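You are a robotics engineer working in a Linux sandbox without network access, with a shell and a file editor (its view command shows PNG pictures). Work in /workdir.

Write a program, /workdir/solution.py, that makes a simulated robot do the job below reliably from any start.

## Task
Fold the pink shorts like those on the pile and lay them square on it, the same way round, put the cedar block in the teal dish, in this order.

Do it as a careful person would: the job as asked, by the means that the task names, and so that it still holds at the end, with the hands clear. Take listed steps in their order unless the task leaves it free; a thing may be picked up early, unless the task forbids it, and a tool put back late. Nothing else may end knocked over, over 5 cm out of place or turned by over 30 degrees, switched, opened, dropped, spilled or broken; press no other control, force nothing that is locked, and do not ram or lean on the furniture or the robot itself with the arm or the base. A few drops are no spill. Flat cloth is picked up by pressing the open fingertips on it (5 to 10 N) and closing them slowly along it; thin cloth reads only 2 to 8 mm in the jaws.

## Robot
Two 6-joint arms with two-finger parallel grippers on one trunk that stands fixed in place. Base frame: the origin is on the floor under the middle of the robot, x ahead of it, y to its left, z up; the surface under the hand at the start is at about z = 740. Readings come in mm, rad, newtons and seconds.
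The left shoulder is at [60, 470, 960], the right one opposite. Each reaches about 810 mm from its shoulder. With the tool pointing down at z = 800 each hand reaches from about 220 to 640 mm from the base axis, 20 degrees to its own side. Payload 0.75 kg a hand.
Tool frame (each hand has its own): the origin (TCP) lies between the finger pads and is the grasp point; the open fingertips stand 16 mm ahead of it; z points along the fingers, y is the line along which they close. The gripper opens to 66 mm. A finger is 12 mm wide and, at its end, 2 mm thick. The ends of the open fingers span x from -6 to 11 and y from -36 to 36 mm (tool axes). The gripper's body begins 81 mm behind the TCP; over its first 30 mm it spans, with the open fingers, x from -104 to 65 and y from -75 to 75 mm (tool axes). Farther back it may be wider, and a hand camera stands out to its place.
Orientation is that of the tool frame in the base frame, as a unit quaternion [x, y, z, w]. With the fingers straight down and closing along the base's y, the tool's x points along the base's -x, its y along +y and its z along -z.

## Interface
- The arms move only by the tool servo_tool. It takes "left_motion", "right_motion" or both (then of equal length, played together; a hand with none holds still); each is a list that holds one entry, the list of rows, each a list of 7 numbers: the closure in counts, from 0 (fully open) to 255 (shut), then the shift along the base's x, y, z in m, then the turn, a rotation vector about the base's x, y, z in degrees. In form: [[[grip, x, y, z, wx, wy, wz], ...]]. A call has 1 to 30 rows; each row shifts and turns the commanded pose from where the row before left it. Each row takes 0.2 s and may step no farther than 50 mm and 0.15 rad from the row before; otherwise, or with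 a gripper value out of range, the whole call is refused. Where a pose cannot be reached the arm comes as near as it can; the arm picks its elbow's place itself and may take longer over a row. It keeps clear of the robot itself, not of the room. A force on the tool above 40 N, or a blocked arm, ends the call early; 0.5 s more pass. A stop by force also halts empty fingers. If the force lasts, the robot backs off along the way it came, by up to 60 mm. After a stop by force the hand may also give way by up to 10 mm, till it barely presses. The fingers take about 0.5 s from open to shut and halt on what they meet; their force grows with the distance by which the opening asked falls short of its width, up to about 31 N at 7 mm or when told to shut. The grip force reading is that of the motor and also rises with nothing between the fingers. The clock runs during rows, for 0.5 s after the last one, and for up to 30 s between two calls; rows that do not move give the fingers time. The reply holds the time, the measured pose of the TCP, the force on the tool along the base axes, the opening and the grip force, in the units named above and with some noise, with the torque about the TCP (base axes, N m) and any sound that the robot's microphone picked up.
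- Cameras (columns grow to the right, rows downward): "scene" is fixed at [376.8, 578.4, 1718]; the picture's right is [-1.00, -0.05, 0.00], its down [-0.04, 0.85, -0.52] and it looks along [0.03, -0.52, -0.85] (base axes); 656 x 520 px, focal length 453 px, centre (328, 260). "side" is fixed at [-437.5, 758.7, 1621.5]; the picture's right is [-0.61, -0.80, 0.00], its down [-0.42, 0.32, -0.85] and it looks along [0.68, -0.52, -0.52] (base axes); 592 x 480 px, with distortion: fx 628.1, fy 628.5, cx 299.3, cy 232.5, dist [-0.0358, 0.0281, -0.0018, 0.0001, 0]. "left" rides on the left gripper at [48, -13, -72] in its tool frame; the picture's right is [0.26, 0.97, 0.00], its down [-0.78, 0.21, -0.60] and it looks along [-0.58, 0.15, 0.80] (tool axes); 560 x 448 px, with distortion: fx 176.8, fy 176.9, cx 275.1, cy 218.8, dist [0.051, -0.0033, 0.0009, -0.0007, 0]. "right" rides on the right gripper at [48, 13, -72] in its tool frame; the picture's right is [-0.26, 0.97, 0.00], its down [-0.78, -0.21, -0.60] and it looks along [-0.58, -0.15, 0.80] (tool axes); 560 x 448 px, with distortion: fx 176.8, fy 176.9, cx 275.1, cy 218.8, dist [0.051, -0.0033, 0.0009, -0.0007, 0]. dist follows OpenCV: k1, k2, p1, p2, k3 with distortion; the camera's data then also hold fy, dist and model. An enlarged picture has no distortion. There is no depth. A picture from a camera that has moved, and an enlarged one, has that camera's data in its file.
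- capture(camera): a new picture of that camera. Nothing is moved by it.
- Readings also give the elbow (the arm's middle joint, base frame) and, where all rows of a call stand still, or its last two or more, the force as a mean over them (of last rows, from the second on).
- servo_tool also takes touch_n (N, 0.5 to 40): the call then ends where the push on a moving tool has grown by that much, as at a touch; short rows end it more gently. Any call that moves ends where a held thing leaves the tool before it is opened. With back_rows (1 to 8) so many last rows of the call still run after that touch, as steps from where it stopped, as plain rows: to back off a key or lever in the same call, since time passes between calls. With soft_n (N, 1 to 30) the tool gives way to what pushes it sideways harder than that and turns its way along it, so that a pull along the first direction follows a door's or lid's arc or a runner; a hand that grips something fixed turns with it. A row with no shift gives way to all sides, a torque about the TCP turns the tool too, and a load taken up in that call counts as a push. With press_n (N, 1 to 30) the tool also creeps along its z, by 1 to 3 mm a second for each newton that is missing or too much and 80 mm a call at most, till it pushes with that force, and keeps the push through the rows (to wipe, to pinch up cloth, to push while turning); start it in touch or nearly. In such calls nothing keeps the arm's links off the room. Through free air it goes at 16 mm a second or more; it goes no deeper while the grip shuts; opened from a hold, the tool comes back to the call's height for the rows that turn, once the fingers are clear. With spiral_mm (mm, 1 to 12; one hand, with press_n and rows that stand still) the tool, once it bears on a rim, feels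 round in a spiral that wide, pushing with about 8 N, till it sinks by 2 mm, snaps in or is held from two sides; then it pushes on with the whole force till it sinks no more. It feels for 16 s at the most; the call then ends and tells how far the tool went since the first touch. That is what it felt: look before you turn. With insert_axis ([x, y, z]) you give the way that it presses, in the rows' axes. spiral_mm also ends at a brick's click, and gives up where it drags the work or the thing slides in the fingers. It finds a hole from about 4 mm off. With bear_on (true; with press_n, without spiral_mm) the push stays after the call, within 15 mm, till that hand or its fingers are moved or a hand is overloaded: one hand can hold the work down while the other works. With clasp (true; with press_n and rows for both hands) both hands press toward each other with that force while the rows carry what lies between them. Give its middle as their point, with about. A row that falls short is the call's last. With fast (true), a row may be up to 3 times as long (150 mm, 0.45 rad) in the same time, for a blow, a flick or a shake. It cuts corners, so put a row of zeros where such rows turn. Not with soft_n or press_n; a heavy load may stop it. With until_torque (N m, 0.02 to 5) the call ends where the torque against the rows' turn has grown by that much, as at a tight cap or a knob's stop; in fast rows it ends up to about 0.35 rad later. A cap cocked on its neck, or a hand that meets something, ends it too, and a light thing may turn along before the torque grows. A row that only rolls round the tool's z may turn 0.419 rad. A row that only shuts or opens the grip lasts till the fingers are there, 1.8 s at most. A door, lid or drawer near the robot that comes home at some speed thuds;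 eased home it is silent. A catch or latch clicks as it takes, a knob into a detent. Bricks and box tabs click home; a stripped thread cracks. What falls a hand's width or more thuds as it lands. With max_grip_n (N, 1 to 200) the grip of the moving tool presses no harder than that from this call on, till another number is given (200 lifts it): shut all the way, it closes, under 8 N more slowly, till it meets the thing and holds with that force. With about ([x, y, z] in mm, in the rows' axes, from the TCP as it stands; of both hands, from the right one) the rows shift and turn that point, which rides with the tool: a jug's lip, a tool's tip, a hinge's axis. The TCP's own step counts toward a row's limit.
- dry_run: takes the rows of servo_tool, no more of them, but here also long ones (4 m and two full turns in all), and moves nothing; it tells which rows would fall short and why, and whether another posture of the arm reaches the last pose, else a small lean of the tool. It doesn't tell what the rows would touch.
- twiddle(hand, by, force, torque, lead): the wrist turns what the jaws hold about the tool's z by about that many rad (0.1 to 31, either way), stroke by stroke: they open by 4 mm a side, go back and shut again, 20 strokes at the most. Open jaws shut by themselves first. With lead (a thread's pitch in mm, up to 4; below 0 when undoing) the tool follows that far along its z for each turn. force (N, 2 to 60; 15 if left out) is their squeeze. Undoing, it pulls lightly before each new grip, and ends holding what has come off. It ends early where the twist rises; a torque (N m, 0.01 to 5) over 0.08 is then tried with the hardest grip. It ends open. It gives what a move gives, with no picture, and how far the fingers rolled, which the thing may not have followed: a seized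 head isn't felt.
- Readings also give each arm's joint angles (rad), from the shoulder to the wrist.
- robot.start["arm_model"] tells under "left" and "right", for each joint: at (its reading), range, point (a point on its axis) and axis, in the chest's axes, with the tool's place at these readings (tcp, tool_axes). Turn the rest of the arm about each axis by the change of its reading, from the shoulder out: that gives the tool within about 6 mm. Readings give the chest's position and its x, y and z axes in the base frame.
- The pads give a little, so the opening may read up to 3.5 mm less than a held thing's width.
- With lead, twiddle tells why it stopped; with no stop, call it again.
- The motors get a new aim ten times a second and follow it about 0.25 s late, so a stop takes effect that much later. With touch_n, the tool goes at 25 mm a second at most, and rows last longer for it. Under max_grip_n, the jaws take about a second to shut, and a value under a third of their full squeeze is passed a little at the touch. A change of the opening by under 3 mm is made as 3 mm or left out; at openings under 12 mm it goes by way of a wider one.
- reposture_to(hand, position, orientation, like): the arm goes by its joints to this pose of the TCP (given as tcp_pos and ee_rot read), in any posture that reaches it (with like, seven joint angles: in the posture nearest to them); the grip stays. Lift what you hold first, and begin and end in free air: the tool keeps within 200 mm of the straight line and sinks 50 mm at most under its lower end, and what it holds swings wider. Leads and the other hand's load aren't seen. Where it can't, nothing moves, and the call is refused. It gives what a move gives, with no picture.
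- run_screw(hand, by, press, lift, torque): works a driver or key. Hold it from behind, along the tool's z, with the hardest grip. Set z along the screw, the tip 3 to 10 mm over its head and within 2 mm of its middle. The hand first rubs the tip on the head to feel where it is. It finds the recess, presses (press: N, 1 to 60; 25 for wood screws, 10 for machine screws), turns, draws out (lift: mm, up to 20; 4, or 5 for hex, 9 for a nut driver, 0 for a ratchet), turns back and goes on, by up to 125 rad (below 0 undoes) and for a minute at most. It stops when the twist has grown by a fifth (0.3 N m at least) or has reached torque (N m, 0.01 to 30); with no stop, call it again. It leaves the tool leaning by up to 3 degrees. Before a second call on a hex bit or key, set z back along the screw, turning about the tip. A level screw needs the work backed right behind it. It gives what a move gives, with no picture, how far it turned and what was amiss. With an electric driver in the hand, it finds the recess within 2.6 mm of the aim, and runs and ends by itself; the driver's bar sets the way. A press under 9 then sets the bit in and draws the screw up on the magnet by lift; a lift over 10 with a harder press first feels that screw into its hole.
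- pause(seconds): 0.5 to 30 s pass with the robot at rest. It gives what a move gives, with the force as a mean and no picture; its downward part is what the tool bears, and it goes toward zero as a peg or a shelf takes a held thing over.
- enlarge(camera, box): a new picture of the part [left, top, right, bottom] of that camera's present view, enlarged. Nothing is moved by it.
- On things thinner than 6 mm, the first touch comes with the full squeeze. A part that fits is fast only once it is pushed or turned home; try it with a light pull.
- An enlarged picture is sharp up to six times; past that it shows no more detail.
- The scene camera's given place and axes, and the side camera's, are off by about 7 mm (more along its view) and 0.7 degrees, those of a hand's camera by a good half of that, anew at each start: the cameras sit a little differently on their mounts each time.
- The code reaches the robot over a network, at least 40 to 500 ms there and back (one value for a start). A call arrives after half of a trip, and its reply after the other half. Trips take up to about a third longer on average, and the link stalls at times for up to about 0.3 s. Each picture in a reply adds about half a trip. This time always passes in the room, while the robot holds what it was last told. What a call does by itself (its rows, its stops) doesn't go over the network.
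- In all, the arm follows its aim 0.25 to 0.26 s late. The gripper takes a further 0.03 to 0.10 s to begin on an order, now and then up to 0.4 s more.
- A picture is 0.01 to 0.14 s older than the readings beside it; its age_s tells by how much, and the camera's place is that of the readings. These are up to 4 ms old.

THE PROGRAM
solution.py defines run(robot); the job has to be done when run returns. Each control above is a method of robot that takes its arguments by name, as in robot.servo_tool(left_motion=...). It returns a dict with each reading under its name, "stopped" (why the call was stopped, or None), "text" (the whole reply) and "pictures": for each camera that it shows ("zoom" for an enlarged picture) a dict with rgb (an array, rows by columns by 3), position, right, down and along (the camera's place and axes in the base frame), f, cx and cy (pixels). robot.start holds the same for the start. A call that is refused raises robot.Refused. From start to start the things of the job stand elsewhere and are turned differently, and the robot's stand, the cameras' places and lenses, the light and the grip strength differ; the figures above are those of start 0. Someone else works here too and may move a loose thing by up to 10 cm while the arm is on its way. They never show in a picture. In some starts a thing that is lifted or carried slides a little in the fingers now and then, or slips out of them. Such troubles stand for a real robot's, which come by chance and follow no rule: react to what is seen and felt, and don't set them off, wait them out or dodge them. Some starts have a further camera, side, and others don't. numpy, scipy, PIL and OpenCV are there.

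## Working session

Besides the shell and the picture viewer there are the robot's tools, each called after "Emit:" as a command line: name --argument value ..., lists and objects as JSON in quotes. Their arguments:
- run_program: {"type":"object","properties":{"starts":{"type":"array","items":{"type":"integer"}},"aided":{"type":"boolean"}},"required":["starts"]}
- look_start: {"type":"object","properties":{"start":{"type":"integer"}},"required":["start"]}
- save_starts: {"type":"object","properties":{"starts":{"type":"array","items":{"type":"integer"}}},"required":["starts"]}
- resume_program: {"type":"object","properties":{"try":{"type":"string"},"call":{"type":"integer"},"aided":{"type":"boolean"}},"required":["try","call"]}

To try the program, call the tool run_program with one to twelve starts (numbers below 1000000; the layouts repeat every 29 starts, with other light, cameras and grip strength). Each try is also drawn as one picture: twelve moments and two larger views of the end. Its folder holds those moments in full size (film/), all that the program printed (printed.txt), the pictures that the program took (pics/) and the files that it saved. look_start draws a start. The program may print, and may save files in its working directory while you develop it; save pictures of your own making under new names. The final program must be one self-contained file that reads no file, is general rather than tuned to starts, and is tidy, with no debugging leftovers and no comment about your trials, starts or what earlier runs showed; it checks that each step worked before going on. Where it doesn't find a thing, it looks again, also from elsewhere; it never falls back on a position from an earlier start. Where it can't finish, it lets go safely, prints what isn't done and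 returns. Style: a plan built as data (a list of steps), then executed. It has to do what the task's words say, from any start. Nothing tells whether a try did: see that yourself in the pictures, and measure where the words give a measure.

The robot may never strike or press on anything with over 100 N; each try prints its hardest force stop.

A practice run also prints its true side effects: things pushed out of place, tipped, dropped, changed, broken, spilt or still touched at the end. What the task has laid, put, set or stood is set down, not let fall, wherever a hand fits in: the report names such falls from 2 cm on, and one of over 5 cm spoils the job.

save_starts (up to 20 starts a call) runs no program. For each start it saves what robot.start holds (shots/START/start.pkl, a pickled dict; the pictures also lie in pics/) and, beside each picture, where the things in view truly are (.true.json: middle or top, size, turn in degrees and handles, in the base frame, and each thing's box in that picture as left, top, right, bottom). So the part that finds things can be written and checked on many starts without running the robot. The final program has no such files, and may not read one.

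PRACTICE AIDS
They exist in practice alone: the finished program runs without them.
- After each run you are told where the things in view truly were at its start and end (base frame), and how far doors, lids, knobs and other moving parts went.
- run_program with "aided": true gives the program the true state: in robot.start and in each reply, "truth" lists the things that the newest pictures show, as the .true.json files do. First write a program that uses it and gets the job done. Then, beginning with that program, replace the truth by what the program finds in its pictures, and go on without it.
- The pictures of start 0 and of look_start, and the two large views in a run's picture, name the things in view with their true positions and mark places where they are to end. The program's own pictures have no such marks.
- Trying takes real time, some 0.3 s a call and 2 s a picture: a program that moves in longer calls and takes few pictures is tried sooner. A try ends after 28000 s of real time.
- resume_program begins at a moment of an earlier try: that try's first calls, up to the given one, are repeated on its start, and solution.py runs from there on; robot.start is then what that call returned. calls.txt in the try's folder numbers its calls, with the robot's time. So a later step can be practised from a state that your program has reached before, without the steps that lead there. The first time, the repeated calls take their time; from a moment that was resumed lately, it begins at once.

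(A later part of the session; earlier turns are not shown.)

```bash
cd /workdir; wc dev/p1.py dev/p2.py dev/p3.py; cat dev/p1.py
```

```text
  116   557  4611 dev/p1.py
  390  2541 20660 dev/p2.py
  553  3567 30233 dev/p3.py
 1059  6665 55504 total
import re
from dataclasses import dataclass
from itertools import compress

import cv2
import numpy as np
from scipy.ndimage import map_coordinates
from scipy.optimize import least_squares
from scipy.spatial.transform import Rotation as Rot

TABLE = 740.0
UP = np.array([0.0, 0.0, 1.0])


def turn(degrees, axis=UP):
    return Rot.from_rotvec(np.radians(degrees) * np.asarray(axis))


def heading(vector):
    return float(np.degrees(np.arctan2(vector[1], vector[0])))


def at_height(point, z):
    return np.array([point[0], point[1], z], float)


@dataclass
class Frame:
    """A place on the table with its own axes: u leads away from the robot, v to the left."""
    x: float
    y: float
    yaw: float

    @property
    def u(self):
        return turn(self.yaw).apply([1.0, 0.0, 0.0])

    @property
    def v(self):
        return turn(self.yaw).apply([0.0, 1.0, 0.0])

    def at(self, u, v, z=TABLE):
        return np.array([self.x, self.y, z]) + np.multiply.outer(u, self.u) + np.multiply.outer(v, self.v)

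    def local(self, point):
        return (np.asarray(point)[..., :2] - [self.x, self.y]) @ np.array([self.u[:2], self.v[:2]]).T


# ---------------------------------------------------------------- pictures

# Hues are (log red/green, log blue/green), taken against that of the bare table.
WOOD_HUE = np.array([0.13, -0.27])
HUES = {"table": (0.0, 0.0), "pink": (0.35, 0.35), "blue": (-0.32, 0.47), "teal": (-0.62, 0.26),
        "cedar": (0.37, 0.0), "yellow": (0.12, -0.6), "robot": (-0.12, 0.25)}
LABEL = {name: index for index, name in enumerate(HUES)}


class Picture:
    """A picture with every pixel sorted by hue, and the camera that took it.

    A camera's error is a rotation vector in degrees and a shift in mm, both in its own axes.
    """

    def __init__(self, camera, data, error):
        self.camera = camera
        self.place = np.array(data["position"], float)
        self.axes = np.array([data["right"], data["down"], data["along"]], float).T
        self.focus = np.array([data["f"], data.get("fy", data["f"])])
        self.centre = np.array([data["cx"], data["cy"]])
        self.lens = data.get("dist", [0.0] * 5)
        self.error = np.array(error, float)
        self.tones = np.log(cv2.GaussianBlur(data["rgb"].astype(np.float32), (0, 0), 0.8) + 8)
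        self.labels = self.sort_pixels()

    def pixels(self, points, error=None):
        error = self.error if error is None else error
        local = ((points - self.place) @ self.axes - error[3:]) @ Rot.from_rotvec(error[:3], degrees=True).as_matrix()
        x, y = np.moveaxis(local[..., :2] / np.maximum(local[..., 2:], 1.0), -1, 0)
        k1, k2, p1, p2, k3 = self.lens
        r2 = np.minimum(x * x + y * y, 5.0)
        gain = 1 + r2 * (k1 + r2 * (k2 + r2 * k3))
        bent = [x * gain + 2 * p1 * x * y + p2 * (r2 + 2 * x * x), y * gain + p1 * (r2 + 2 * y * y) + 2 * p2 * x * y]
        return np.stack(bent, -1) * self.focus + self.centre

    @staticmethod
    def sample(image, pixels, outside):
        return map_coordinates(image, [pixels[..., 1], pixels[..., 0]], order=0, cval=outside)

    def labels_at(self, pixels):
        return self.sample(self.labels, pixels, LABEL["robot"])

    def sort_pixels(self):
        red, green, blue = np.moveaxis(self.tones, -1, 0)
        hue = np.stack([red - green, blue - green], -1)
        x, y = np.mgrid[200:800:8, -560:560:8]
        top = self.pixels(np.stack([x, y, np.full_like(x, TABLE)], -1).reshape(-1, 3))
        seen = np.stack([self.sample(plane, top, np.nan) for plane in (hue[..., 0], hue[..., 1], green)], -1)
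        wood = np.append(WOOD_HUE, np.log(170.0))
        for _ in range(3):
            like = (np.linalg.norm(seen[:, :2] - wood[:2], axis=1) < 0.15) & (seen[:, 2] > wood[2] - 0.6)
            if like.sum() > 50:
                wood = np.median(seen[like], axis=0)
        apart = np.linalg.norm(hue[..., None, :] - wood[:2] - np.array(list(HUES.values())), axis=-1)
        labels = apart.argmin(-1).astype(np.uint8)
        dim = np.isin(labels, (LABEL["table"], LABEL["yellow"])) & (green < wood[2] - 0.62)
        labels[dim | (np.max([red, green, blue], axis=0) < wood[2] - 1.35)] = LABEL["robot"]
        return labels

    def true_place(self, point):
        """Where a point that rides with the camera truly is, given where the readings put it."""
        local = Rot.from_rotvec(self.error[:3], degrees=True).apply((point - self.place) @ self.axes)
        return self.place + self.axes @ (local + self.error[3:])


# ---------------------------------------------------------------- finding things
```

```bash
cd /workdir; cat dev/p2.py
```

```text
@dataclass
class Shape:
    """An outline in a thing's own frame: its corners (u, v, height) run clockwise, its sides reach down to foot.

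    Each bend is a function that gives the shift of the points for one unit of a further parameter.
    """
    colour: str
    corners: np.ndarray
    foot: float
    yaws: range
    bends: tuple = ()
    usual: tuple = ()

    def __post_init__(self):
        self.corners = np.array(self.corners, float)
        self.top = TABLE + self.corners[:, 2].max()
        points, normals = [], []
        for a, b in zip(self.corners, np.roll(self.corners, -1, axis=0)):
            count = max(1, int(np.linalg.norm(b - a) / 5))
            points += [a + (b - a) * (i + 0.5) / count for i in range(count)]
            normals += [np.cross(UP, b - a) / np.hypot(*(b - a)[:2])] * count
        self.points, self.normals = np.array(points), np.array(normals)

    def place(self, pose, points):
        """Own points (u, v, height) in the base frame; pose is x, y, yaw and the amounts of the bends."""
        points = np.array(points, float)
        u, v = own = points.T[:2]
        for amount, bend in zip(pose[3:], self.bends):
            du, dv = bend(*own)
            u, v = u + amount * du, v + amount * dv
        return Frame(*pose[:3]).at(u, v) + np.multiply.outer(points.T[2], UP)

    def edges(self, pose, eye):
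        """The points and normals of the silhouette as seen from eye."""
        points, normals = self.place(pose, self.points), turn(pose[2]).apply(self.normals)
        facing = np.clip(((eye - points) * normals).sum(1) / 20, 0, 1)
        points[:, 2] += facing * (TABLE + self.foot - points[:, 2])
        return points, normals


def evidence(pictures, points, colour):
    """For each point: 1 where all cameras that see it show this colour, -1 where none does, 0 where it is hidden."""
    labels = np.array([picture.labels_at(picture.pixels(points)) for picture in pictures])
    views = (labels != LABEL["robot"]).sum(0)
    return ((2 * (labels == LABEL[colour]).sum(0) - views) / np.maximum(views, 1)).astype(np.float32)


def pink_extent(pictures, frame, us, vs, z):
    """The last of the vs up to which the strip over us is pink."""
    points = frame.at(*np.meshgrid(us, vs), z)
    return vs[np.cumsum(evidence(pictures, points, "pink").mean(1)).argmax()]


def find_slit(picture, frame):
    """How far to the left of the frame's origin a thin line runs through the cloth along u, or None."""
    us, vs = np.arange(-40.0, 41.0, 2.0), np.arange(-42.0, 43.0)
    best = (0.02, None)
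    for slant in np.arange(-0.12, 0.13, 0.03):
        u, v = np.meshgrid(us, vs)
        pixels = picture.pixels(frame.at(u, v + slant * u, TABLE + 4)).astype(np.float32)
        tones = cv2.remap(picture.tones, pixels[..., 0], pixels[..., 1], cv2.INTER_LINEAR)
        left, middle, right = tones[16:], tones[8:-8], tones[:-16]
        apart = np.linalg.norm(middle - (left + right) / 2, axis=-1) - np.linalg.norm(left - right, axis=-1) / 2
        score = np.median(apart, axis=1)
        if score.max() > best[0]:
            best = (score.max(), vs[8 + score.argmax()])
    note("slit", best[0] * 100, best[1] if best[1] is not None else 999)
    return best[1]


def rough_pose(shape, pictures, near=None):
    """The best match of the filled outline with the table seen from above, and its share of a full match."""
    size = np.linalg.norm(shape.corners[:, :2], axis=1).max()
    cell = 5.0 if size > 100 else 2.5
    x, y = np.mgrid[50:900:cell, -850:700:cell]
    seen = evidence(pictures, np.stack([x, y, np.full_like(x, shape.top)], -1), shape.colour)
    allowed = np.hypot(x - near[0], y - near[1]) < near[2] if near else x > 0
    half = int(size / cell) + 6
    bent = list(shape.usual) or [0.0] * len(shape.bends)
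    best = (-2.0, None)
    for yaw in shape.yaws:
        corners = shape.place([0, 0, yaw, *bent], shape.corners)[:, 1::-1] / cell + half
        inside = cv2.fillPoly(np.zeros((2 * half + 1,) * 2, np.float32), [corners.round().astype(np.int32)], 1)
        kernel = 2 * inside - cv2.dilate(inside, np.ones((9, 9)))
        match = cv2.filter2D(seen, -1, kernel / np.abs(kernel).sum(), borderType=cv2.BORDER_CONSTANT)
        index = np.unravel_index(np.where(allowed, match, -1).argmax(), match.shape)
        if match[index] > best[0]:
            best = (match[index], [x[index], y[index], yaw, *bent])
    return np.array(best[1]), best[0]


def edge_hits(picture, shape, pose, window):
    """For each point of the outline, the nearest pixel on its normal, within window mm, where the colour ends."""
    points, normals = shape.edges(pose, picture.place)
    origin = picture.pixels(points)
    along = picture.pixels(points + np.cross(normals, UP)) - origin
    out = along[:, ::-1] * [1, -1]
    out /= np.linalg.norm(out, axis=1, keepdims=True) + 1e-9
    outward = ((picture.pixels(points + normals) - origin) * out).sum(1)
    out *= np.sign(outward)[:, None]
    steps = np.arange(-70, 70, 0.5)
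    labels = picture.labels_at(origin[:, None] + steps[:, None] * out[:, None])
    own, hidden = labels == LABEL[shape.colour], labels == LABEL["robot"]
    ends = own[:, :-12] & own[:, 4:-8] & ~own[:, 5:-7] & ~own[:, 12:] & ~hidden[:, 12:]
    offsets = steps[4:-8] + 0.25
    away = np.where(ends, np.abs(offsets), np.inf)
    found = away.min(1) < np.maximum(window * np.abs(outward), 2.0)
    return found, (origin + offsets[away.argmin(1)][:, None] * out)[found], out[found], np.abs(outward)[found]


def fit_outline(shape, pose, pictures, doubts, windows):
    """Fit the pose and each camera's error to the edges. Returns the pose and the share of the outline that was met."""
    size, expected = len(pose), [picture.error.copy() for picture in pictures]
    spread = np.concatenate([np.repeat(doubt, 3) for doubt in doubts])
    state = np.concatenate([pose, np.zeros(len(spread))])
    loose = np.array([200.0, 200.0, 45.0] + [20.0] * len(shape.bends))
    for window in windows:
        hits = [edge_hits(picture, shape, state[:size], window) for picture in pictures]

        def misses(guess):
            parts = [(guess[:size] - pose) / loose, guess[size:] / spread]
            for i, (picture, (found, pixels, out, scale)) in enumerate(zip(pictures, hits)):
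                points = shape.edges(guess[:size], picture.place)[0][found]
                error = expected[i] + guess[size + 6 * i:size + 6 * i + 6]
                miss = ((picture.pixels(points, error) - pixels) * out).sum(1) / np.hypot(1.0, scale * window / 5)
                parts.append(0.4 * np.sign(miss) * np.sqrt(np.log1p(miss * miss)))
            return np.concatenate(parts)

        state = least_squares(misses, state, x_scale=np.concatenate([np.ones(size), spread]), max_nfev=12).x
        for i, picture in enumerate(pictures):
            picture.error = expected[i] + state[size + 6 * i:size + 6 * i + 6]
    return state[:size], np.any([hit[0] for hit in hits], axis=0).mean()


def raised(corners, height):
    return np.column_stack([corners, np.broadcast_to(height, len(corners))])


def rectangle(length, width, height):
    return raised(np.array([(-1, -1), (-1, 1), (1, 1), (1, -1)]) * [length / 2, width / 2], height)


# The shorts' frame has its origin in the middle of the waistband; the legs lie toward -u.
LENGTH = 480.0
LEFT_HALF = np.array([(0, 36), (0, 317), (172, 301), (192, 286), (220, 285), (262, 277), (325, 258), (398, 224),
                      (441, 199), (480, 197)], float) - [LENGTH, 0]
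RIGHT_HALF = LEFT_HALF[::-1] * [1, -1]
CROTCH = np.array([(160, -20), (176, -16), (187, -9), (192, 0), (187, 9), (176, 16), (160, 20)], float) - [LENGTH, 0]
FLAT = raised(np.vstack([LEFT_HALF, RIGHT_HALF, CROTCH]), 5)

SHORTS = Shape("pink", FLAT, 3, range(-30, 31, 3))
JOINED = Shape("pink", raised(np.vstack([LEFT_HALF, RIGHT_HALF]), 5), 3, range(-30, 31, 3), usual=(42, 0, 0, 0), bends=(
    lambda u, v: (-np.abs(v) / LENGTH, np.sign(v) * u / LENGTH),       # the halves swing in about the waistband
    lambda u, v: (0 * u, np.sign(v) * np.minimum(u / 192 + 1.5, 0)),   # the legs shear inward
    lambda u, v: (0 * u, (u / LENGTH) ** 2),                           # the whole is bowed sideways
    lambda u, v: (v / 317, 0 * u)))                                    # one half lies ahead of the other
HALVED = Shape("pink", raised(np.vstack([RIGHT_HALF[:-1], [(-LENGTH, -30), (0, 0)]]), 16), 3, range(-30, 31, 3), bends=(
    lambda u, v: (0 * u, (v > -35) * (1 + u / LENGTH)),                # the fold's edge at the waistband
    lambda u, v: (0 * u, (v > -35) * -u / LENGTH)))                    # and at the hem
PILE_SIZE, PILE_TOP = np.array([278.0, 317.0]), TABLE + 32
PILE = Shape("blue", [(-135, -120, 28), (-135, 152, 32), (134, 152, 32), (134, -36, 32), (95, -39, 30), (63, -58, 26),
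                      (63, -135, 20), (50, -138, 20), (50, -151, 18), (-67, -137, 20)], 17, range(-30, 31, 3))
PACKET = Shape("pink", [(-139, -125, 48), (-139, 148, 52), (136, 148, 50), (136, -50, 44), (95, -52, 44), (50, -78, 42),
                        (45, -152, 40), (-60, -142, 42)], 33, range(-30, 31, 3))
BLOCK = Shape("cedar", rectangle(55, 36, 22), 0, range(-90, 90, 6))
DISH = Shape("teal", rectangle(108, 108, 22), 12, range(-45, 45, 6))


# ---------------------------------------------------------------- arms

LEFT, RIGHT = HANDS = ("left", "right")
SHOULDER = {LEFT: np.array([60.0, 470.0, 960.0]), RIGHT: np.array([60.0, -470.0, 960.0])}
UPPER_ARM, FOREARM, WRIST_TO_TIP, TCP_TO_TIP, OPEN = 305.8, 300.0, 215.7, 16.0, 66.0


def attitude(yaw=0.0, lean=0.0):
    """Fingers down and closing across the heading yaw, their tips leaning toward it."""
    return turn(yaw) * turn(-lean, [0.0, 1.0, 0.0]) * Rot.from_quat([0, 1, 0, 0])


def room(hand, tip, tools):
    """How far, in mm or their like, the arm stays from its limits for each tool attitude (as matrices)."""
    def dot(a, b):
        return (a * b).sum(-1)

    along = tools[..., 2]
    wrist = tip - WRIST_TO_TIP * along - SHOULDER[hand]
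    span, swing = np.linalg.norm(wrist, axis=-1), np.arctan2(wrist[..., 1], wrist[..., 0])
    spread = np.clip((UPPER_ARM ** 2 + span ** 2 - FOREARM ** 2) / (2 * UPPER_ARM * span), -1, 1)
    drop = np.arccos(wrist[..., 2] / span) - np.arccos(spread)
    elbow = UPPER_ARM * np.stack([np.sin(drop) * np.cos(swing), np.sin(drop) * np.sin(swing), np.cos(drop)], -1)
    forearm = (wrist - elbow) / np.linalg.norm(wrist - elbow, axis=-1, keepdims=True)
    side = np.stack([-np.sin(swing), np.cos(swing), 0 * swing], -1)
    bend = np.arccos(np.clip(dot(forearm, along), -1, 1))
    twist = np.arctan2(dot(along, side), dot(along, np.cross(side, forearm)))
    hinge = np.cross(forearm, along)
    roll = np.arctan2(dot(np.cross(hinge, tools[..., 1]), along), dot(hinge, tools[..., 1]))
    return np.min([585 - span, (1.4 - drop) * 300, (2.1 - bend) * 200, (bend - 0.15) * 200,
                   (1.9 - np.abs(twist)) * 100, (2.9 - np.abs(roll)) * 100], axis=0)


def within_reach(hand, tip, tool, cheap, dear, ratio=3.0, limits=(60, 45)):
    """The attitude tool, turned as little as it takes to reach tip: rather about the axis cheap than about dear."""
    a, b = np.mgrid[-limits[0]:limits[0] + 1:2.0, -limits[1]:limits[1] + 1:1.5].reshape(2, -1)
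    tools = Rot.from_rotvec(np.outer(b, dear), degrees=True) * Rot.from_rotvec(np.outer(a, cheap), degrees=True) * tool
    return tools[np.argmin(np.hypot(a, ratio * b) + 10 * np.maximum(0, 8 - room(hand, tip, tools.as_matrix())))]


def reachable(hand, tip, tool):
    return tip, within_reach(hand, tip, tool, np.array([1.0, 0, 0]), np.array([0, 1.0, 0]), ratio=1.0)


class Arms:
    """Moves the fingertips. A waypoint maps hands to (tip, attitude) or (tip, attitude, opening)."""

    def __init__(self, robot):
        self.robot, self.reading = robot, robot.start
        self.skew = {hand: Rot.identity() for hand in HANDS}    # true attitude = read attitude * skew
        self.offset = {hand: np.zeros(3) for hand in HANDS}     # true tip = read tip + offset
        self.opening = {hand: OPEN for hand in HANDS}
        self.sent = {hand: self.read(hand) for hand in HANDS}

    def read(self, hand):
        tool = Rot.from_quat(self.reading[hand + "_ee_rot"])
        return self.reading[hand + "_tcp_pos"] + tool.apply(TCP_TO_TIP * UP), tool

    def tip(self, hand):
        return self.read(hand)[0] + self.offset[hand]

    def aim(self, hand):
        return self.sent[hand][0] + self.offset[hand], self.sent[hand][1] * self.skew[hand]

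    def width(self, hand):
        return self.reading[hand + "_grip_width"]

    def shifted(self, hands, shift):
        return {hand: (self.aim(hand)[0] + shift, self.aim(hand)[1]) for hand in hands}

    def lifted(self, hands, shift):
        return {hand: reachable(hand, *point) for hand, point in self.shifted(hands, shift).items()}

    def holding(self, hands, least=1.0):
        return all(self.width(hand) > least for hand in hands)

    def states(self, way, step):
        """The commanded tip, attitude and opening of each hand, row by row."""
        now = {hand: (*self.sent[hand], self.opening[hand]) for hand in HANDS if any(hand in point for point in way)}
        for point in way:
            goal = dict(now)
            for hand, (tip, tool, *opening) in point.items():
                goal[hand] = (tip - self.offset[hand], tool * self.skew[hand].inv(), (*opening, now[hand][2])[0])
            turns = {hand: (goal[hand][1] * now[hand][1].inv()).as_rotvec() for hand in now}
            count = int(np.ceil(max(1, *(np.linalg.norm(goal[hand][0] - now[hand][0]) / step for hand in now),
                                    *(np.linalg.norm(turns[hand]) / 0.14 for hand in now))))
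            for share in np.arange(1, count + 1) / count:
                yield {hand: (tip + share * (goal[hand][0] - tip), Rot.from_rotvec(share * turns[hand]) * tool,
                              opening + share * (goal[hand][2] - opening)) for hand, (tip, tool, opening) in now.items()}
            now = goal

    def rows(self, states):
        """The arguments of servo_tool that lead through these states."""
        rows = {hand: [] for hand in states[0]}
        for state in states:
            for hand, (tip, tool, opening) in state.items():
                last_tip, last_tool = self.sent[hand]
                shift = tip - last_tip - tool.apply(TCP_TO_TIP * UP) + last_tool.apply(TCP_TO_TIP * UP)
                rows[hand].append([float(np.clip(255 * (1 - opening / OPEN), 0, 255)), *(shift / 1000).tolist(),
                                   *(tool * last_tool.inv()).as_rotvec(degrees=True).tolist()])
                self.sent[hand] = (tip, tool)
        return {hand + "_motion": [rows[hand]] for hand in rows}

    def move(self, *way, step=46.0, **options):
        """Go through the waypoints. Returns whether the hands got to the last one."""
        states = list(self.states(way, step))
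        while states:
            self.reading = self.robot.servo_tool(**self.rows(states[:30]), **options)
            short = re.findall(r"(left|right) hand out of reach.*?row (\d+).*?short by ([\d.]+)", self.reading["text"])
            done = int(short[0][1]) if short else min(30, len(states))
            for hand, (tip, tool, opening) in states[done - 1].items():
                self.sent[hand], self.opening[hand] = (tip, tool), opening
            stuck = states[0] if self.reading["stopped"] else [hand for hand, _, gap in short if float(gap) > 12]
            if stuck:
                self.sent.update({hand: self.read(hand) for hand in stuck})
                return False
            states = states[done:]
        return True

    def untwist(self):
        """Bring both arms back into the posture in which they started."""
        start = self.robot.start
        for hand in HANDS:
            self.reading = self.robot.reposture_to(hand=hand, position=start[hand + "_tcp_pos"], orientation=start[hand + "_ee_rot"],
                                                   like=start[hand + "_joint angles"])
            self.sent[hand] = self.read(hand)

    def grip(self, hands, opening, **options):
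        return self.move({hand: (*self.aim(hand), opening) for hand in hands}, **options)

    def settle(self, point):
        """Take out most of what the soft joints trail sideways behind this waypoint; returns it so corrected."""
        return {hand: (tip + 0.8 * (tip - self.tip(hand)) * [1, 1, 0], *rest) for hand, (tip, *rest) in point.items()}

    def press(self, spots, depth):
        """Come down on the spots (waypoints for the fingertips) till the soft joints have given way by depth."""
        def above(point, height):
            return {hand: (tip + (height + heel(tool)) * UP, tool, *rest) for hand, (tip, tool, *rest) in point.items()}

        def heel(tool):
            return max(tool.apply([-11.0, 0.0, 0.0])[2], tool.apply([6.0, 0.0, 0.0])[2])

        if not self.move(above(spots, 50), above(spots, 12)):
            return False
        depths = {hand: depth + np.clip(self.tip(hand)[2] - self.aim(hand)[0][2] - 4, 0, 6) for hand in spots}
        spots = self.settle(spots)
        self.move(above(spots, 3), above(spots, -depth / 2), above(spots, -depth))
        for _ in range(3):
            lacks = {hand: depths[hand] + self.aim(hand)[0][2] - self.tip(hand)[2] for hand in spots}
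            if max(lacks.values()) < 1.5:
                break
            self.move({hand: self.shifted([hand], -min(lack + 1, 7) * UP)[hand] for hand, lack in lacks.items() if lack > 0})
        return all(self.tip(hand)[2] < spots[hand][0][2] + 22 for hand in spots)

    def pinch(self, spots, depth, first=OPEN):
        """Gather flat cloth between the fingers; a part stroke to the opening first deepens the catch."""
        if not self.press(spots, depth):
            return False
        note("snap", "pressed")
        if first < OPEN:
            down, up = self.shifted(spots, 0), self.shifted(spots, 40 * UP)
            self.grip(spots, first)
            self.move(up, step=25)
            self.move({hand: (*up[hand], OPEN) for hand in spots})
            self.move(down, step=15)
        self.grip(spots, 0.0, max_grip_n=28)
        note("snap", "shut")
        return True


class Eyes:
    """Finds things. The first survey learns each camera's error; each later one tells where the fingertips truly are."""

    def __init__(self, robot, arms):
        self.robot, self.arms = robot, arms
        self.fixed = [camera for camera in ("scene", "side") if camera in robot.start["pictures"]]
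        self.errors, self.pictures = {}, []

    def look(self, hands):
        return [Picture(camera, self.robot.capture(camera=camera)["pictures"][camera], self.errors.get(camera, np.zeros(6)))
                for camera in (*hands, *self.fixed)]

    def calibrate(self, shape):
        pictures = self.look(HANDS)
        doubts = [(3.0, 5.0) if picture.camera in HANDS else (0.5, 5.0) for picture in pictures]
        pose, share = fit_outline(shape, rough_pose(shape, pictures)[0], pictures, doubts, (45, 30, 18, 10, 7))
        if share < 0.7:
            return None
        for picture in pictures:
            self.errors[picture.camera] = picture.error
        self.correct_hands(pictures)
        return pose

    def correct_hands(self, pictures):
        for picture in pictures:
            if picture.camera in HANDS:
                tip, tool = self.arms.read(picture.camera)
                self.arms.offset[picture.camera] = (picture.true_place(tip) - tip) * [1, 1, 0]
                self.arms.skew[picture.camera] = Rot.from_rotvec(tool.inv().apply(picture.axes @ picture.error[:3]), degrees=True)

    def find(self, shape, pictures, near=None, least=0.5):
        """The pose of the shape in these pictures, or None."""
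        pose, match = rough_pose(shape, pictures, near)
        doubts = [(0.8, 4.0) if picture.camera in HANDS else (0.1, 1.0) for picture in pictures]
        windows = (40, 25, 14, 8) if shape.colour == "pink" else (20, 12, 7)
        pose, share = fit_outline(shape, pose, pictures, doubts, windows)
        note("find", shape, pose, match, share, pictures)
        return pose if match > 0.2 and share >= least else None

    def sight(self, shape, hands, near=None, least=0.5):
        """Find the shape, and learn from it where these hands truly are in their present posture."""
        self.pictures = self.look(hands)
        pose = self.find(shape, self.pictures, near, least)
        if pose is not None:
            self.correct_hands(self.pictures)
        return pose


def note(*args):
    pass
```

```bash
cd /workdir; sed -n 1,290p dev/p3.py
```

```text
# ---------------------------------------------------------------- the job

class Failed(Exception):
    """A step that cannot be made good."""


CLOTH = TABLE + 2
NEAR_PINCH, FAR_PINCH = 62 - LENGTH, -48.0      # where the middle line is taken, in the shorts' frame
CROSS = 15 - PILE_SIZE[0]                       # where the cross line is taken
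PART_STROKE, RIDGE = 36.0, 44.0                 # the first stroke there, and the length of cloth that the pinch gathers
LONGEST_PUSH, PILE_GYRATION = 190.0, 150.0
RELAY = (410.0, 0.0)                            # where the block passes from the right hand to the left one
HOME = {LEFT: (np.array([340.0, 420.0, 1020.0]), attitude(), OPEN),
        RIGHT: (np.array([340.0, -420.0, 1020.0]), attitude(), OPEN)}
T = dict(lead=8, reserve=26, drag=3, gain=0.6, spoil=0, spoil2=0)


def inward(tip, yaw):
    """The upright attitude, leaning away from the robot's trunk as far as it takes to clear it."""
    return attitude(yaw, -np.clip((300 - tip[0]) / 3.5, 0, 18))


class Job:
    """Each step returns whether it has worked."""

    def __init__(self, robot):
        self.arms = Arms(robot)
        self.eyes = Eyes(robot, self.arms)
        self.viewpoint = np.array([330.0, 210.0, 1060.0])
        self.shorts = self.work_place = self.line = self.spots = self.span = self.drawn_in = None
        self.fold_edge = self.holds = self.over_pile = None
        self.least_hold = 4.2
        self.pile = self.pile_home = self.under = self.dish = self.held_at = None

    def overlook(self):
        self.arms.move({LEFT: (self.viewpoint, attitude(), OPEN), RIGHT: (self.viewpoint * [1, -1, 1], attitude(), OPEN)})

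    def change_viewpoint(self):
        self.viewpoint = self.viewpoint + [25, 0, -20]

    def survey(self):
        self.overlook()
        self.shorts = self.eyes.calibrate(SHORTS)
        if self.shorts is None:
            return False
        self.dish = self.look_for(DISH, LEFT, here=True)
        self.work_place = Frame(0.75 * Frame(*self.shorts[:3]).at(NEAR_PINCH, 0)[0] + 49, 44, 6)
        return True

    # ---- folding the shorts in half

    def slide(self, frames, u, aparts):
        """Bear on both halves of the flat shorts, u along them, and lead the hands from frame to frame."""
        arms = self.arms
        way = [{hand: (frame.at(u, v, CLOTH), inward(frame.at(u, abs(v)), frame.yaw))
                for hand, v in ((LEFT, left), (RIGHT, -right))} for frame, (left, right) in zip(frames, aparts)]
        arms.move({hand: (tip + 110 * UP, tool, OPEN) for hand, (tip, tool) in way[0].items()})
        slid = arms.press(way[0], depth=9)
        if slid:
            extra = {hand: arms.aim(hand)[0] - way[0][hand][0] for hand in HANDS}
            slid = arms.move({hand: (tip + extra[hand], tool) for hand, (tip, tool) in way[1].items()}, step=14)
        arms.move(arms.shifted(HANDS, [10, 0, 50]))
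        return slid

    def see_flat(self):
        self.overlook()
        self.shorts = self.eyes.sight(SHORTS, HANDS)
        if self.shorts is None:
            raise Failed("the flat shorts are not to be seen")
        shorts = Frame(*self.shorts[:3])
        return Frame(*shorts.at(NEAR_PINCH, 0)[:2], shorts.yaw)

    def centre_shorts(self):
        """Slide the shorts to where both hands reach their middle line."""
        shorts, goal = Frame(*self.shorts[:3]), self.work_place
        self.slide([Frame(*shorts.at(NEAR_PINCH, 0)[:2], shorts.yaw), goal], 180, [(180, 180), (184, 184)])
        now = self.see_flat()
        return abs(now.x - goal.x) < 35 and abs(now.y - goal.y) < 32 and abs(now.yaw - goal.yaw) < 8

    def join_legs(self):
        """Slide the legs inward till their inner edges meet."""
        shorts = Frame(*self.shorts[:3])
        near = Frame(*shorts.at(NEAR_PINCH, 0)[:2], shorts.yaw)
        gaps = np.array([side * pink_extent(self.eyes.pictures, near, np.arange(-10, 11, 5), side * np.arange(130, -20, -1.5), TABLE + 4)
                         for side in (1, -1)])
        note("n:", f"gaps {gaps};")
        return self.slide([near, near], 26, [gaps + 128, (110, 110)])

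    @staticmethod
    def middle_spots(near, far):
        """The hands on the middle line. The right one is canted, so that the left leg cannot slip under its finger."""
        line = Frame(near[0], near[1], heading(far - near))
        near_tool = turn(2.5, line.u) * inward(near, line.yaw)
        far_tool = within_reach(LEFT, far - 12 * UP, attitude(line.yaw), line.v, UP, ratio=1.7, limits=(46, 18))
        return {RIGHT: (near, within_reach(RIGHT, near, near_tool, line.v, line.u, limits=(8, 3))), LEFT: (far, far_tool)}

    @staticmethod
    def leg_edges(pictures, line):
        return np.array([side * pink_extent(pictures, line, np.arange(-15, 80, 5), side * np.arange(120, 370, 2), TABLE + 6)
                         for side in (1, -1)])

    def take_middle(self):
        """Pinch the middle line at both ends, and raise the near end to see that both legs come with it."""
        arms, shorts = self.arms, Frame(*self.shorts[:3])
        spots = self.middle_spots(shorts.at(NEAR_PINCH, 0, CLOTH), shorts.at(FAR_PINCH, 0, CLOTH))
        arms.move({LEFT: (spots[LEFT][0] + [-70, 60, 150], spots[LEFT][1]),
                   RIGHT: (spots[RIGHT][0] + [15, -25, 130], spots[RIGHT][1])})
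        pose = self.eyes.sight(JOINED, HANDS)
        if pose is None:
            raise Failed("the shorts are not to be seen with their legs together")
        seam = JOINED.place(pose, [(u, 0, 2) for u in np.arange(FAR_PINCH, -150, -3)])
        far = seam[np.argmax(np.linalg.norm((seam - SHOULDER[LEFT])[:, :2], axis=1) < 702)]
        near = JOINED.place(pose, (NEAR_PINCH, 0, 2))
        line = Frame(near[0], near[1], heading(far - near))
        near = line.at(max(0, 228 - near[0]), find_slit(self.eyes.pictures[1], line) or 0.0, CLOTH)
        self.line = line = Frame(near[0], near[1], line.yaw)
        edges = self.leg_edges(self.eyes.pictures, line)
        self.spots = self.middle_spots(near - (3 - T.pop("spoil", 0)) * line.v, far - 3 * line.v)
        if not arms.pinch(self.spots, depth=12):
            raise Failed("the middle line of the shorts is out of reach")
        self.span = np.linalg.norm(arms.tip(LEFT) - arms.tip(RIGHT)) + 2
        arms.move(self.carry(at_height(near + [15, 0, 0], 850), at_height(far, 772)), step=25)
        self.drawn_in = edges - self.leg_edges(self.eyes.look(HANDS), line)
        note("n:", f"retreat {self.drawn_in};")
        note("snap", "test")
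        return self.drawn_in.min() >= max(15, 0.4 * self.drawn_in.max()) and arms.holding(HANDS)

    def spread_legs(self):
        """Lay down what was pinched, toward the leg that stayed behind, and slide the legs apart again."""
        arms, line = self.arms, self.line
        side = 1 if self.drawn_in[0] < self.drawn_in[1] else -1
        near, far = (self.spots[hand] for hand in (RIGHT, LEFT))

        def beside(aside, height):
            tip = near[0] + aside * side * line.v + height * UP
            return {RIGHT: (tip, within_reach(RIGHT, tip, near[1], line.u, line.v))}

        arms.move({LEFT: (far[0] - 8 * UP, far[1])}, step=25)
        arms.grip([LEFT], OPEN)
        arms.move(arms.lifted([LEFT], 100 * UP), {LEFT: HOME[LEFT]})
        arms.move(beside(20, 10), step=25)
        arms.grip([RIGHT], 24.0)
        arms.move(beside(65, 14), beside(65, 120), step=20)
        self.slide([line, self.work_place], 26, [(115, 115), 115 + np.clip(self.drawn_in, 0, 60) + 55])
        note("snap", "spread")
        self.see_flat()
        return True

    def carry(self, near, far, left_roll=0.0, right_roll=0.0, left_pitch=0.0):
        """The waypoint that holds the middle line taut from near toward far."""
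        near, far = np.array(near, float), np.array(far, float)
        far = near + self.span * (far - near) / np.linalg.norm(far - near)
        now = Frame(0, 0, heading(far - near))
        turns = {LEFT: turn(-left_roll, now.u) * turn(left_pitch, now.v), RIGHT: turn(-right_roll, now.u)}
        return {hand: (tip, within_reach(hand, tip, turns[hand] * turn(now.yaw - self.line.yaw) * self.spots[hand][1], now.u, now.v))
                for hand, tip in ((LEFT, far), (RIGHT, near))}

    def halve(self):
        """Lift till the halves hang together, lay them down sideways and stroke the pinched ridge flat."""
        arms, carry = self.arms, self.carry
        near, far = (self.spots[hand][0] for hand in (RIGHT, LEFT))
        start = np.array([(255, -200, 1003), (565, -85, 940)], float)
        left = min(205, self.dish[1] - 125)
        end = np.array([(255, min(178, left - 20), TABLE + 14), (620, left, TABLE + 14)], float)
        arms.move(carry(at_height(near + [20, 0, 0], 920), at_height(far, 880)),
                  carry(at_height(near + [25, 0, 0], 1045), at_height(far, 975), 22),
                  carry(*(start + [0, 0, 35]), 45, 20), step=35)
        note("snap", "hang")
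        if not arms.holding(HANDS):
            raise Failed("the shorts slipped from the fingers")
        arms.move(*(carry(*(start + share * (end - start)), *turns) for share, *turns in
                    ((0, 45, 20, 0), (0.3, 38, 20, 11), (0.6, 28, 15, 20), (0.85, 22, 0, 22), (1, 20, 0, 22))), step=44)
        arms.grip(HANDS, 22.0)
        arms.move(carry(*(end + [[0, 45, 2], [0, 32, 6]]), 20, 0, 22), step=20)
        arms.move(arms.lifted(HANDS, [0, -15, 110]))
        return True

    def see_halved(self):
        if not self.arms.move({LEFT: (np.array([370.0, 230.0, 1060.0]), attitude(), OPEN),
                               RIGHT: (np.array([350.0, -400.0, 1080.0]), attitude(), OPEN)}):
            return False
        self.shorts = self.eyes.sight(HALVED, [LEFT])
        return self.shorts is not None

    # ---- sliding the pile

    def see_pile(self, near):
        """Look down on the pile; once the shorts lie on it, they show where it is."""
        for aside in ([-10, 0], [50, 60], [20, -80]):
            self.arms.move({RIGHT: (np.array([*np.add([near.x, near.y], aside), 1080.0]), attitude(), OPEN)})
            pose = self.eyes.sight(PILE if self.under is None else PACKET, [RIGHT], least=0.3)
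            if pose is not None:
                self.pile = Frame(*pose[:3])
                if self.under is not None:
                    self.pile = Frame(*self.pile.at(self.under.x, self.under.y)[:2], self.pile.yaw + self.under.yaw)
                return
        raise Failed("the pile is not to be seen")

    def push(self, end, contact, outward):
        """Push the pile to the frame end with the shut fingers, low on the place contact of the side that faces outward."""
        arms, pile = self.arms, self.pile
        normal = turn(outward).apply([1.0, 0.0, 0.0])[:2]

        def point(share, clear, height):
            frame = Frame(*(np.array([pile.x, pile.y, pile.yaw]) * (1 - share) + np.array([end.x, end.y, end.yaw]) * share))
            tip = frame.at(*(contact + clear * normal), height)
            tool = attitude(frame.yaw + abs(outward), 12 if outward < 0 else -12)
            tool = turn(np.clip((300 - tip[0]) / 3.5, 0, 18), frame.v) * tool
            return {RIGHT: (tip, within_reach(RIGHT, tip, tool, frame.v, frame.u), 0.0)}

        level = TABLE + 6
        height = level + (6 if outward > 0 else -3)
        going = arms.move(point(0, 34, height + 150), point(0, 34, height + 15), point(0, 32, height), point(0, 14, height), step=40)
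        for share in (1 / 3, 2 / 3, 1):
            height = np.clip(height + 0.6 * (level - arms.tip(RIGHT)[2]), level - 10, level + 15)
            going = going and arms.move(point(share, -5, height), step=20)
        away = turn(end.yaw + outward).apply([1.0, 0.0, 0.0])
        arms.move(arms.lifted([RIGHT], 25 * away + 10 * UP), arms.lifted([RIGHT], 40 * away + 150 * UP))
        self.see_pile(end)

    def push_aside(self, goal):
        """One push toward goal, on the place of the pile's side that also turns it as needed."""
        pile = self.pile
        way = np.array([goal.x - pile.x, goal.y - pile.y, goal.yaw - pile.yaw])
        way /= np.ceil(abs(way[1]) / LONGEST_PUSH)
        middle = Frame(0, 0, pile.yaw + way[2] / 2)
        ahead, across = middle.local(way)
        ahead, side = np.clip(ahead, *np.array([-0.45, 0.45]) * abs(across)), -np.sign(across)
        end = Frame(*Frame(pile.x, pile.y, middle.yaw).at(ahead, across)[:2], pile.yaw + way[2])
        u = (PILE_GYRATION ** 2 * np.radians(way[2]) + side * 155 * ahead) / across
        u = np.clip(u, max(-85, 250 - pile.at(0, side * 155)[0]), 90 if side > 0 else 40)
        v = 162.0 if side > 0 else -10 + np.interp(u, PILE.corners[[0, -1, -2], 0], PILE.corners[[0, -1, -2], 1])
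        note("n:", f"shove {np.round([pile.x, pile.y, pile.yaw], 1)} way {way.round(1)} u {u:.0f};")
        self.push(end, np.array([u, v]), 90 * side)

    def move_pile(self, goal, tolerance):
        for _ in range(6):
            pile = self.pile
            if abs(goal.y - pile.y) > tolerance:
                self.push_aside(goal)
            elif pile.x - goal.x > 24:
                note("n:", f"back {pile.x - goal.x:.0f};")
                self.push(Frame(*pile.at(goal.x - pile.x, 0)[:2], pile.yaw), np.array([163.0, 12.0]), 0)
            else:
                return True
        return False

    def fetch_pile(self):
        """Slide the pile to where both hands reach over it."""
        self.see_pile(Frame(360, -460, 0))
        home = self.pile_home = self.pile
        x = min(420, home.x + 0.25 * abs(home.y + 200))
        goal = Frame(x, 0, np.interp(x, [360, 420], [4, 11]))
        clear = goal.local(HALVED.place(self.shorts, HALVED.points))[:, 1].min() - 14 - PILE_SIZE[1] / 2
        goal.y = np.clip(clear / goal.v[1], -250, -200)
        note("goal", [goal.x, goal.y, goal.yaw])
        return self.move_pile(goal, 24)

    def return_pile(self):
        """Slide the pile back, leaving a gap between it and the robot's trunk."""
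        home = self.pile_home
        self.move_pile(Frame(max(home.x, min(335, home.x + 16)), home.y - 6, home.yaw), 17)
        return np.hypot(self.pile.x - home.x, self.pile.y - home.y) < 45 and abs(self.pile.yaw - home.yaw) < 25

    # ---- folding the shorts across, onto the pile

    @staticmethod
    def across(frame, tips, pitch=0.0):
        """The waypoint with both hands on a line across the frame, closing along its u."""
        tilt = turn(-pitch, frame.v)
        return {hand: (tip, within_reach(hand, tip, tilt * tool, frame.v, tilt.apply(frame.u), ratio=1.5)) for hand, tool, tip in
                zip(HANDS, (attitude(frame.yaw - 90, 36), attitude(frame.yaw + 90)), tips)}

    def measure_pile(self):
        """See the pile with the hands in the posture in which they will lay the shorts on it."""
        pile = self.pile
        self.arms.move(self.across(pile, [pile.at(0, 190, 930), pile.at(0, -60, 930)]))
        pose = self.eyes.sight(PILE, HANDS, near=(pile.x, pile.y, 130))
        if pose is not None:
            self.pile, self.over_pile = Frame(*pose), dict(self.arms.offset)
        return pose is not None

    def see_cross_line(self):
        """Find the line on which the halved shorts are to fold, and the two places on it that the hands will hold."""
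        shorts = Frame(*self.shorts[:3])
        self.arms.move(self.across(shorts, [shorts.at(CROSS, 30, 900), shorts.at(CROSS, -230, 900)]))
        pose = self.eyes.sight(HALVED, HANDS)
        if pose is None:
            return False
        shorts = Frame(*pose[:3])
```

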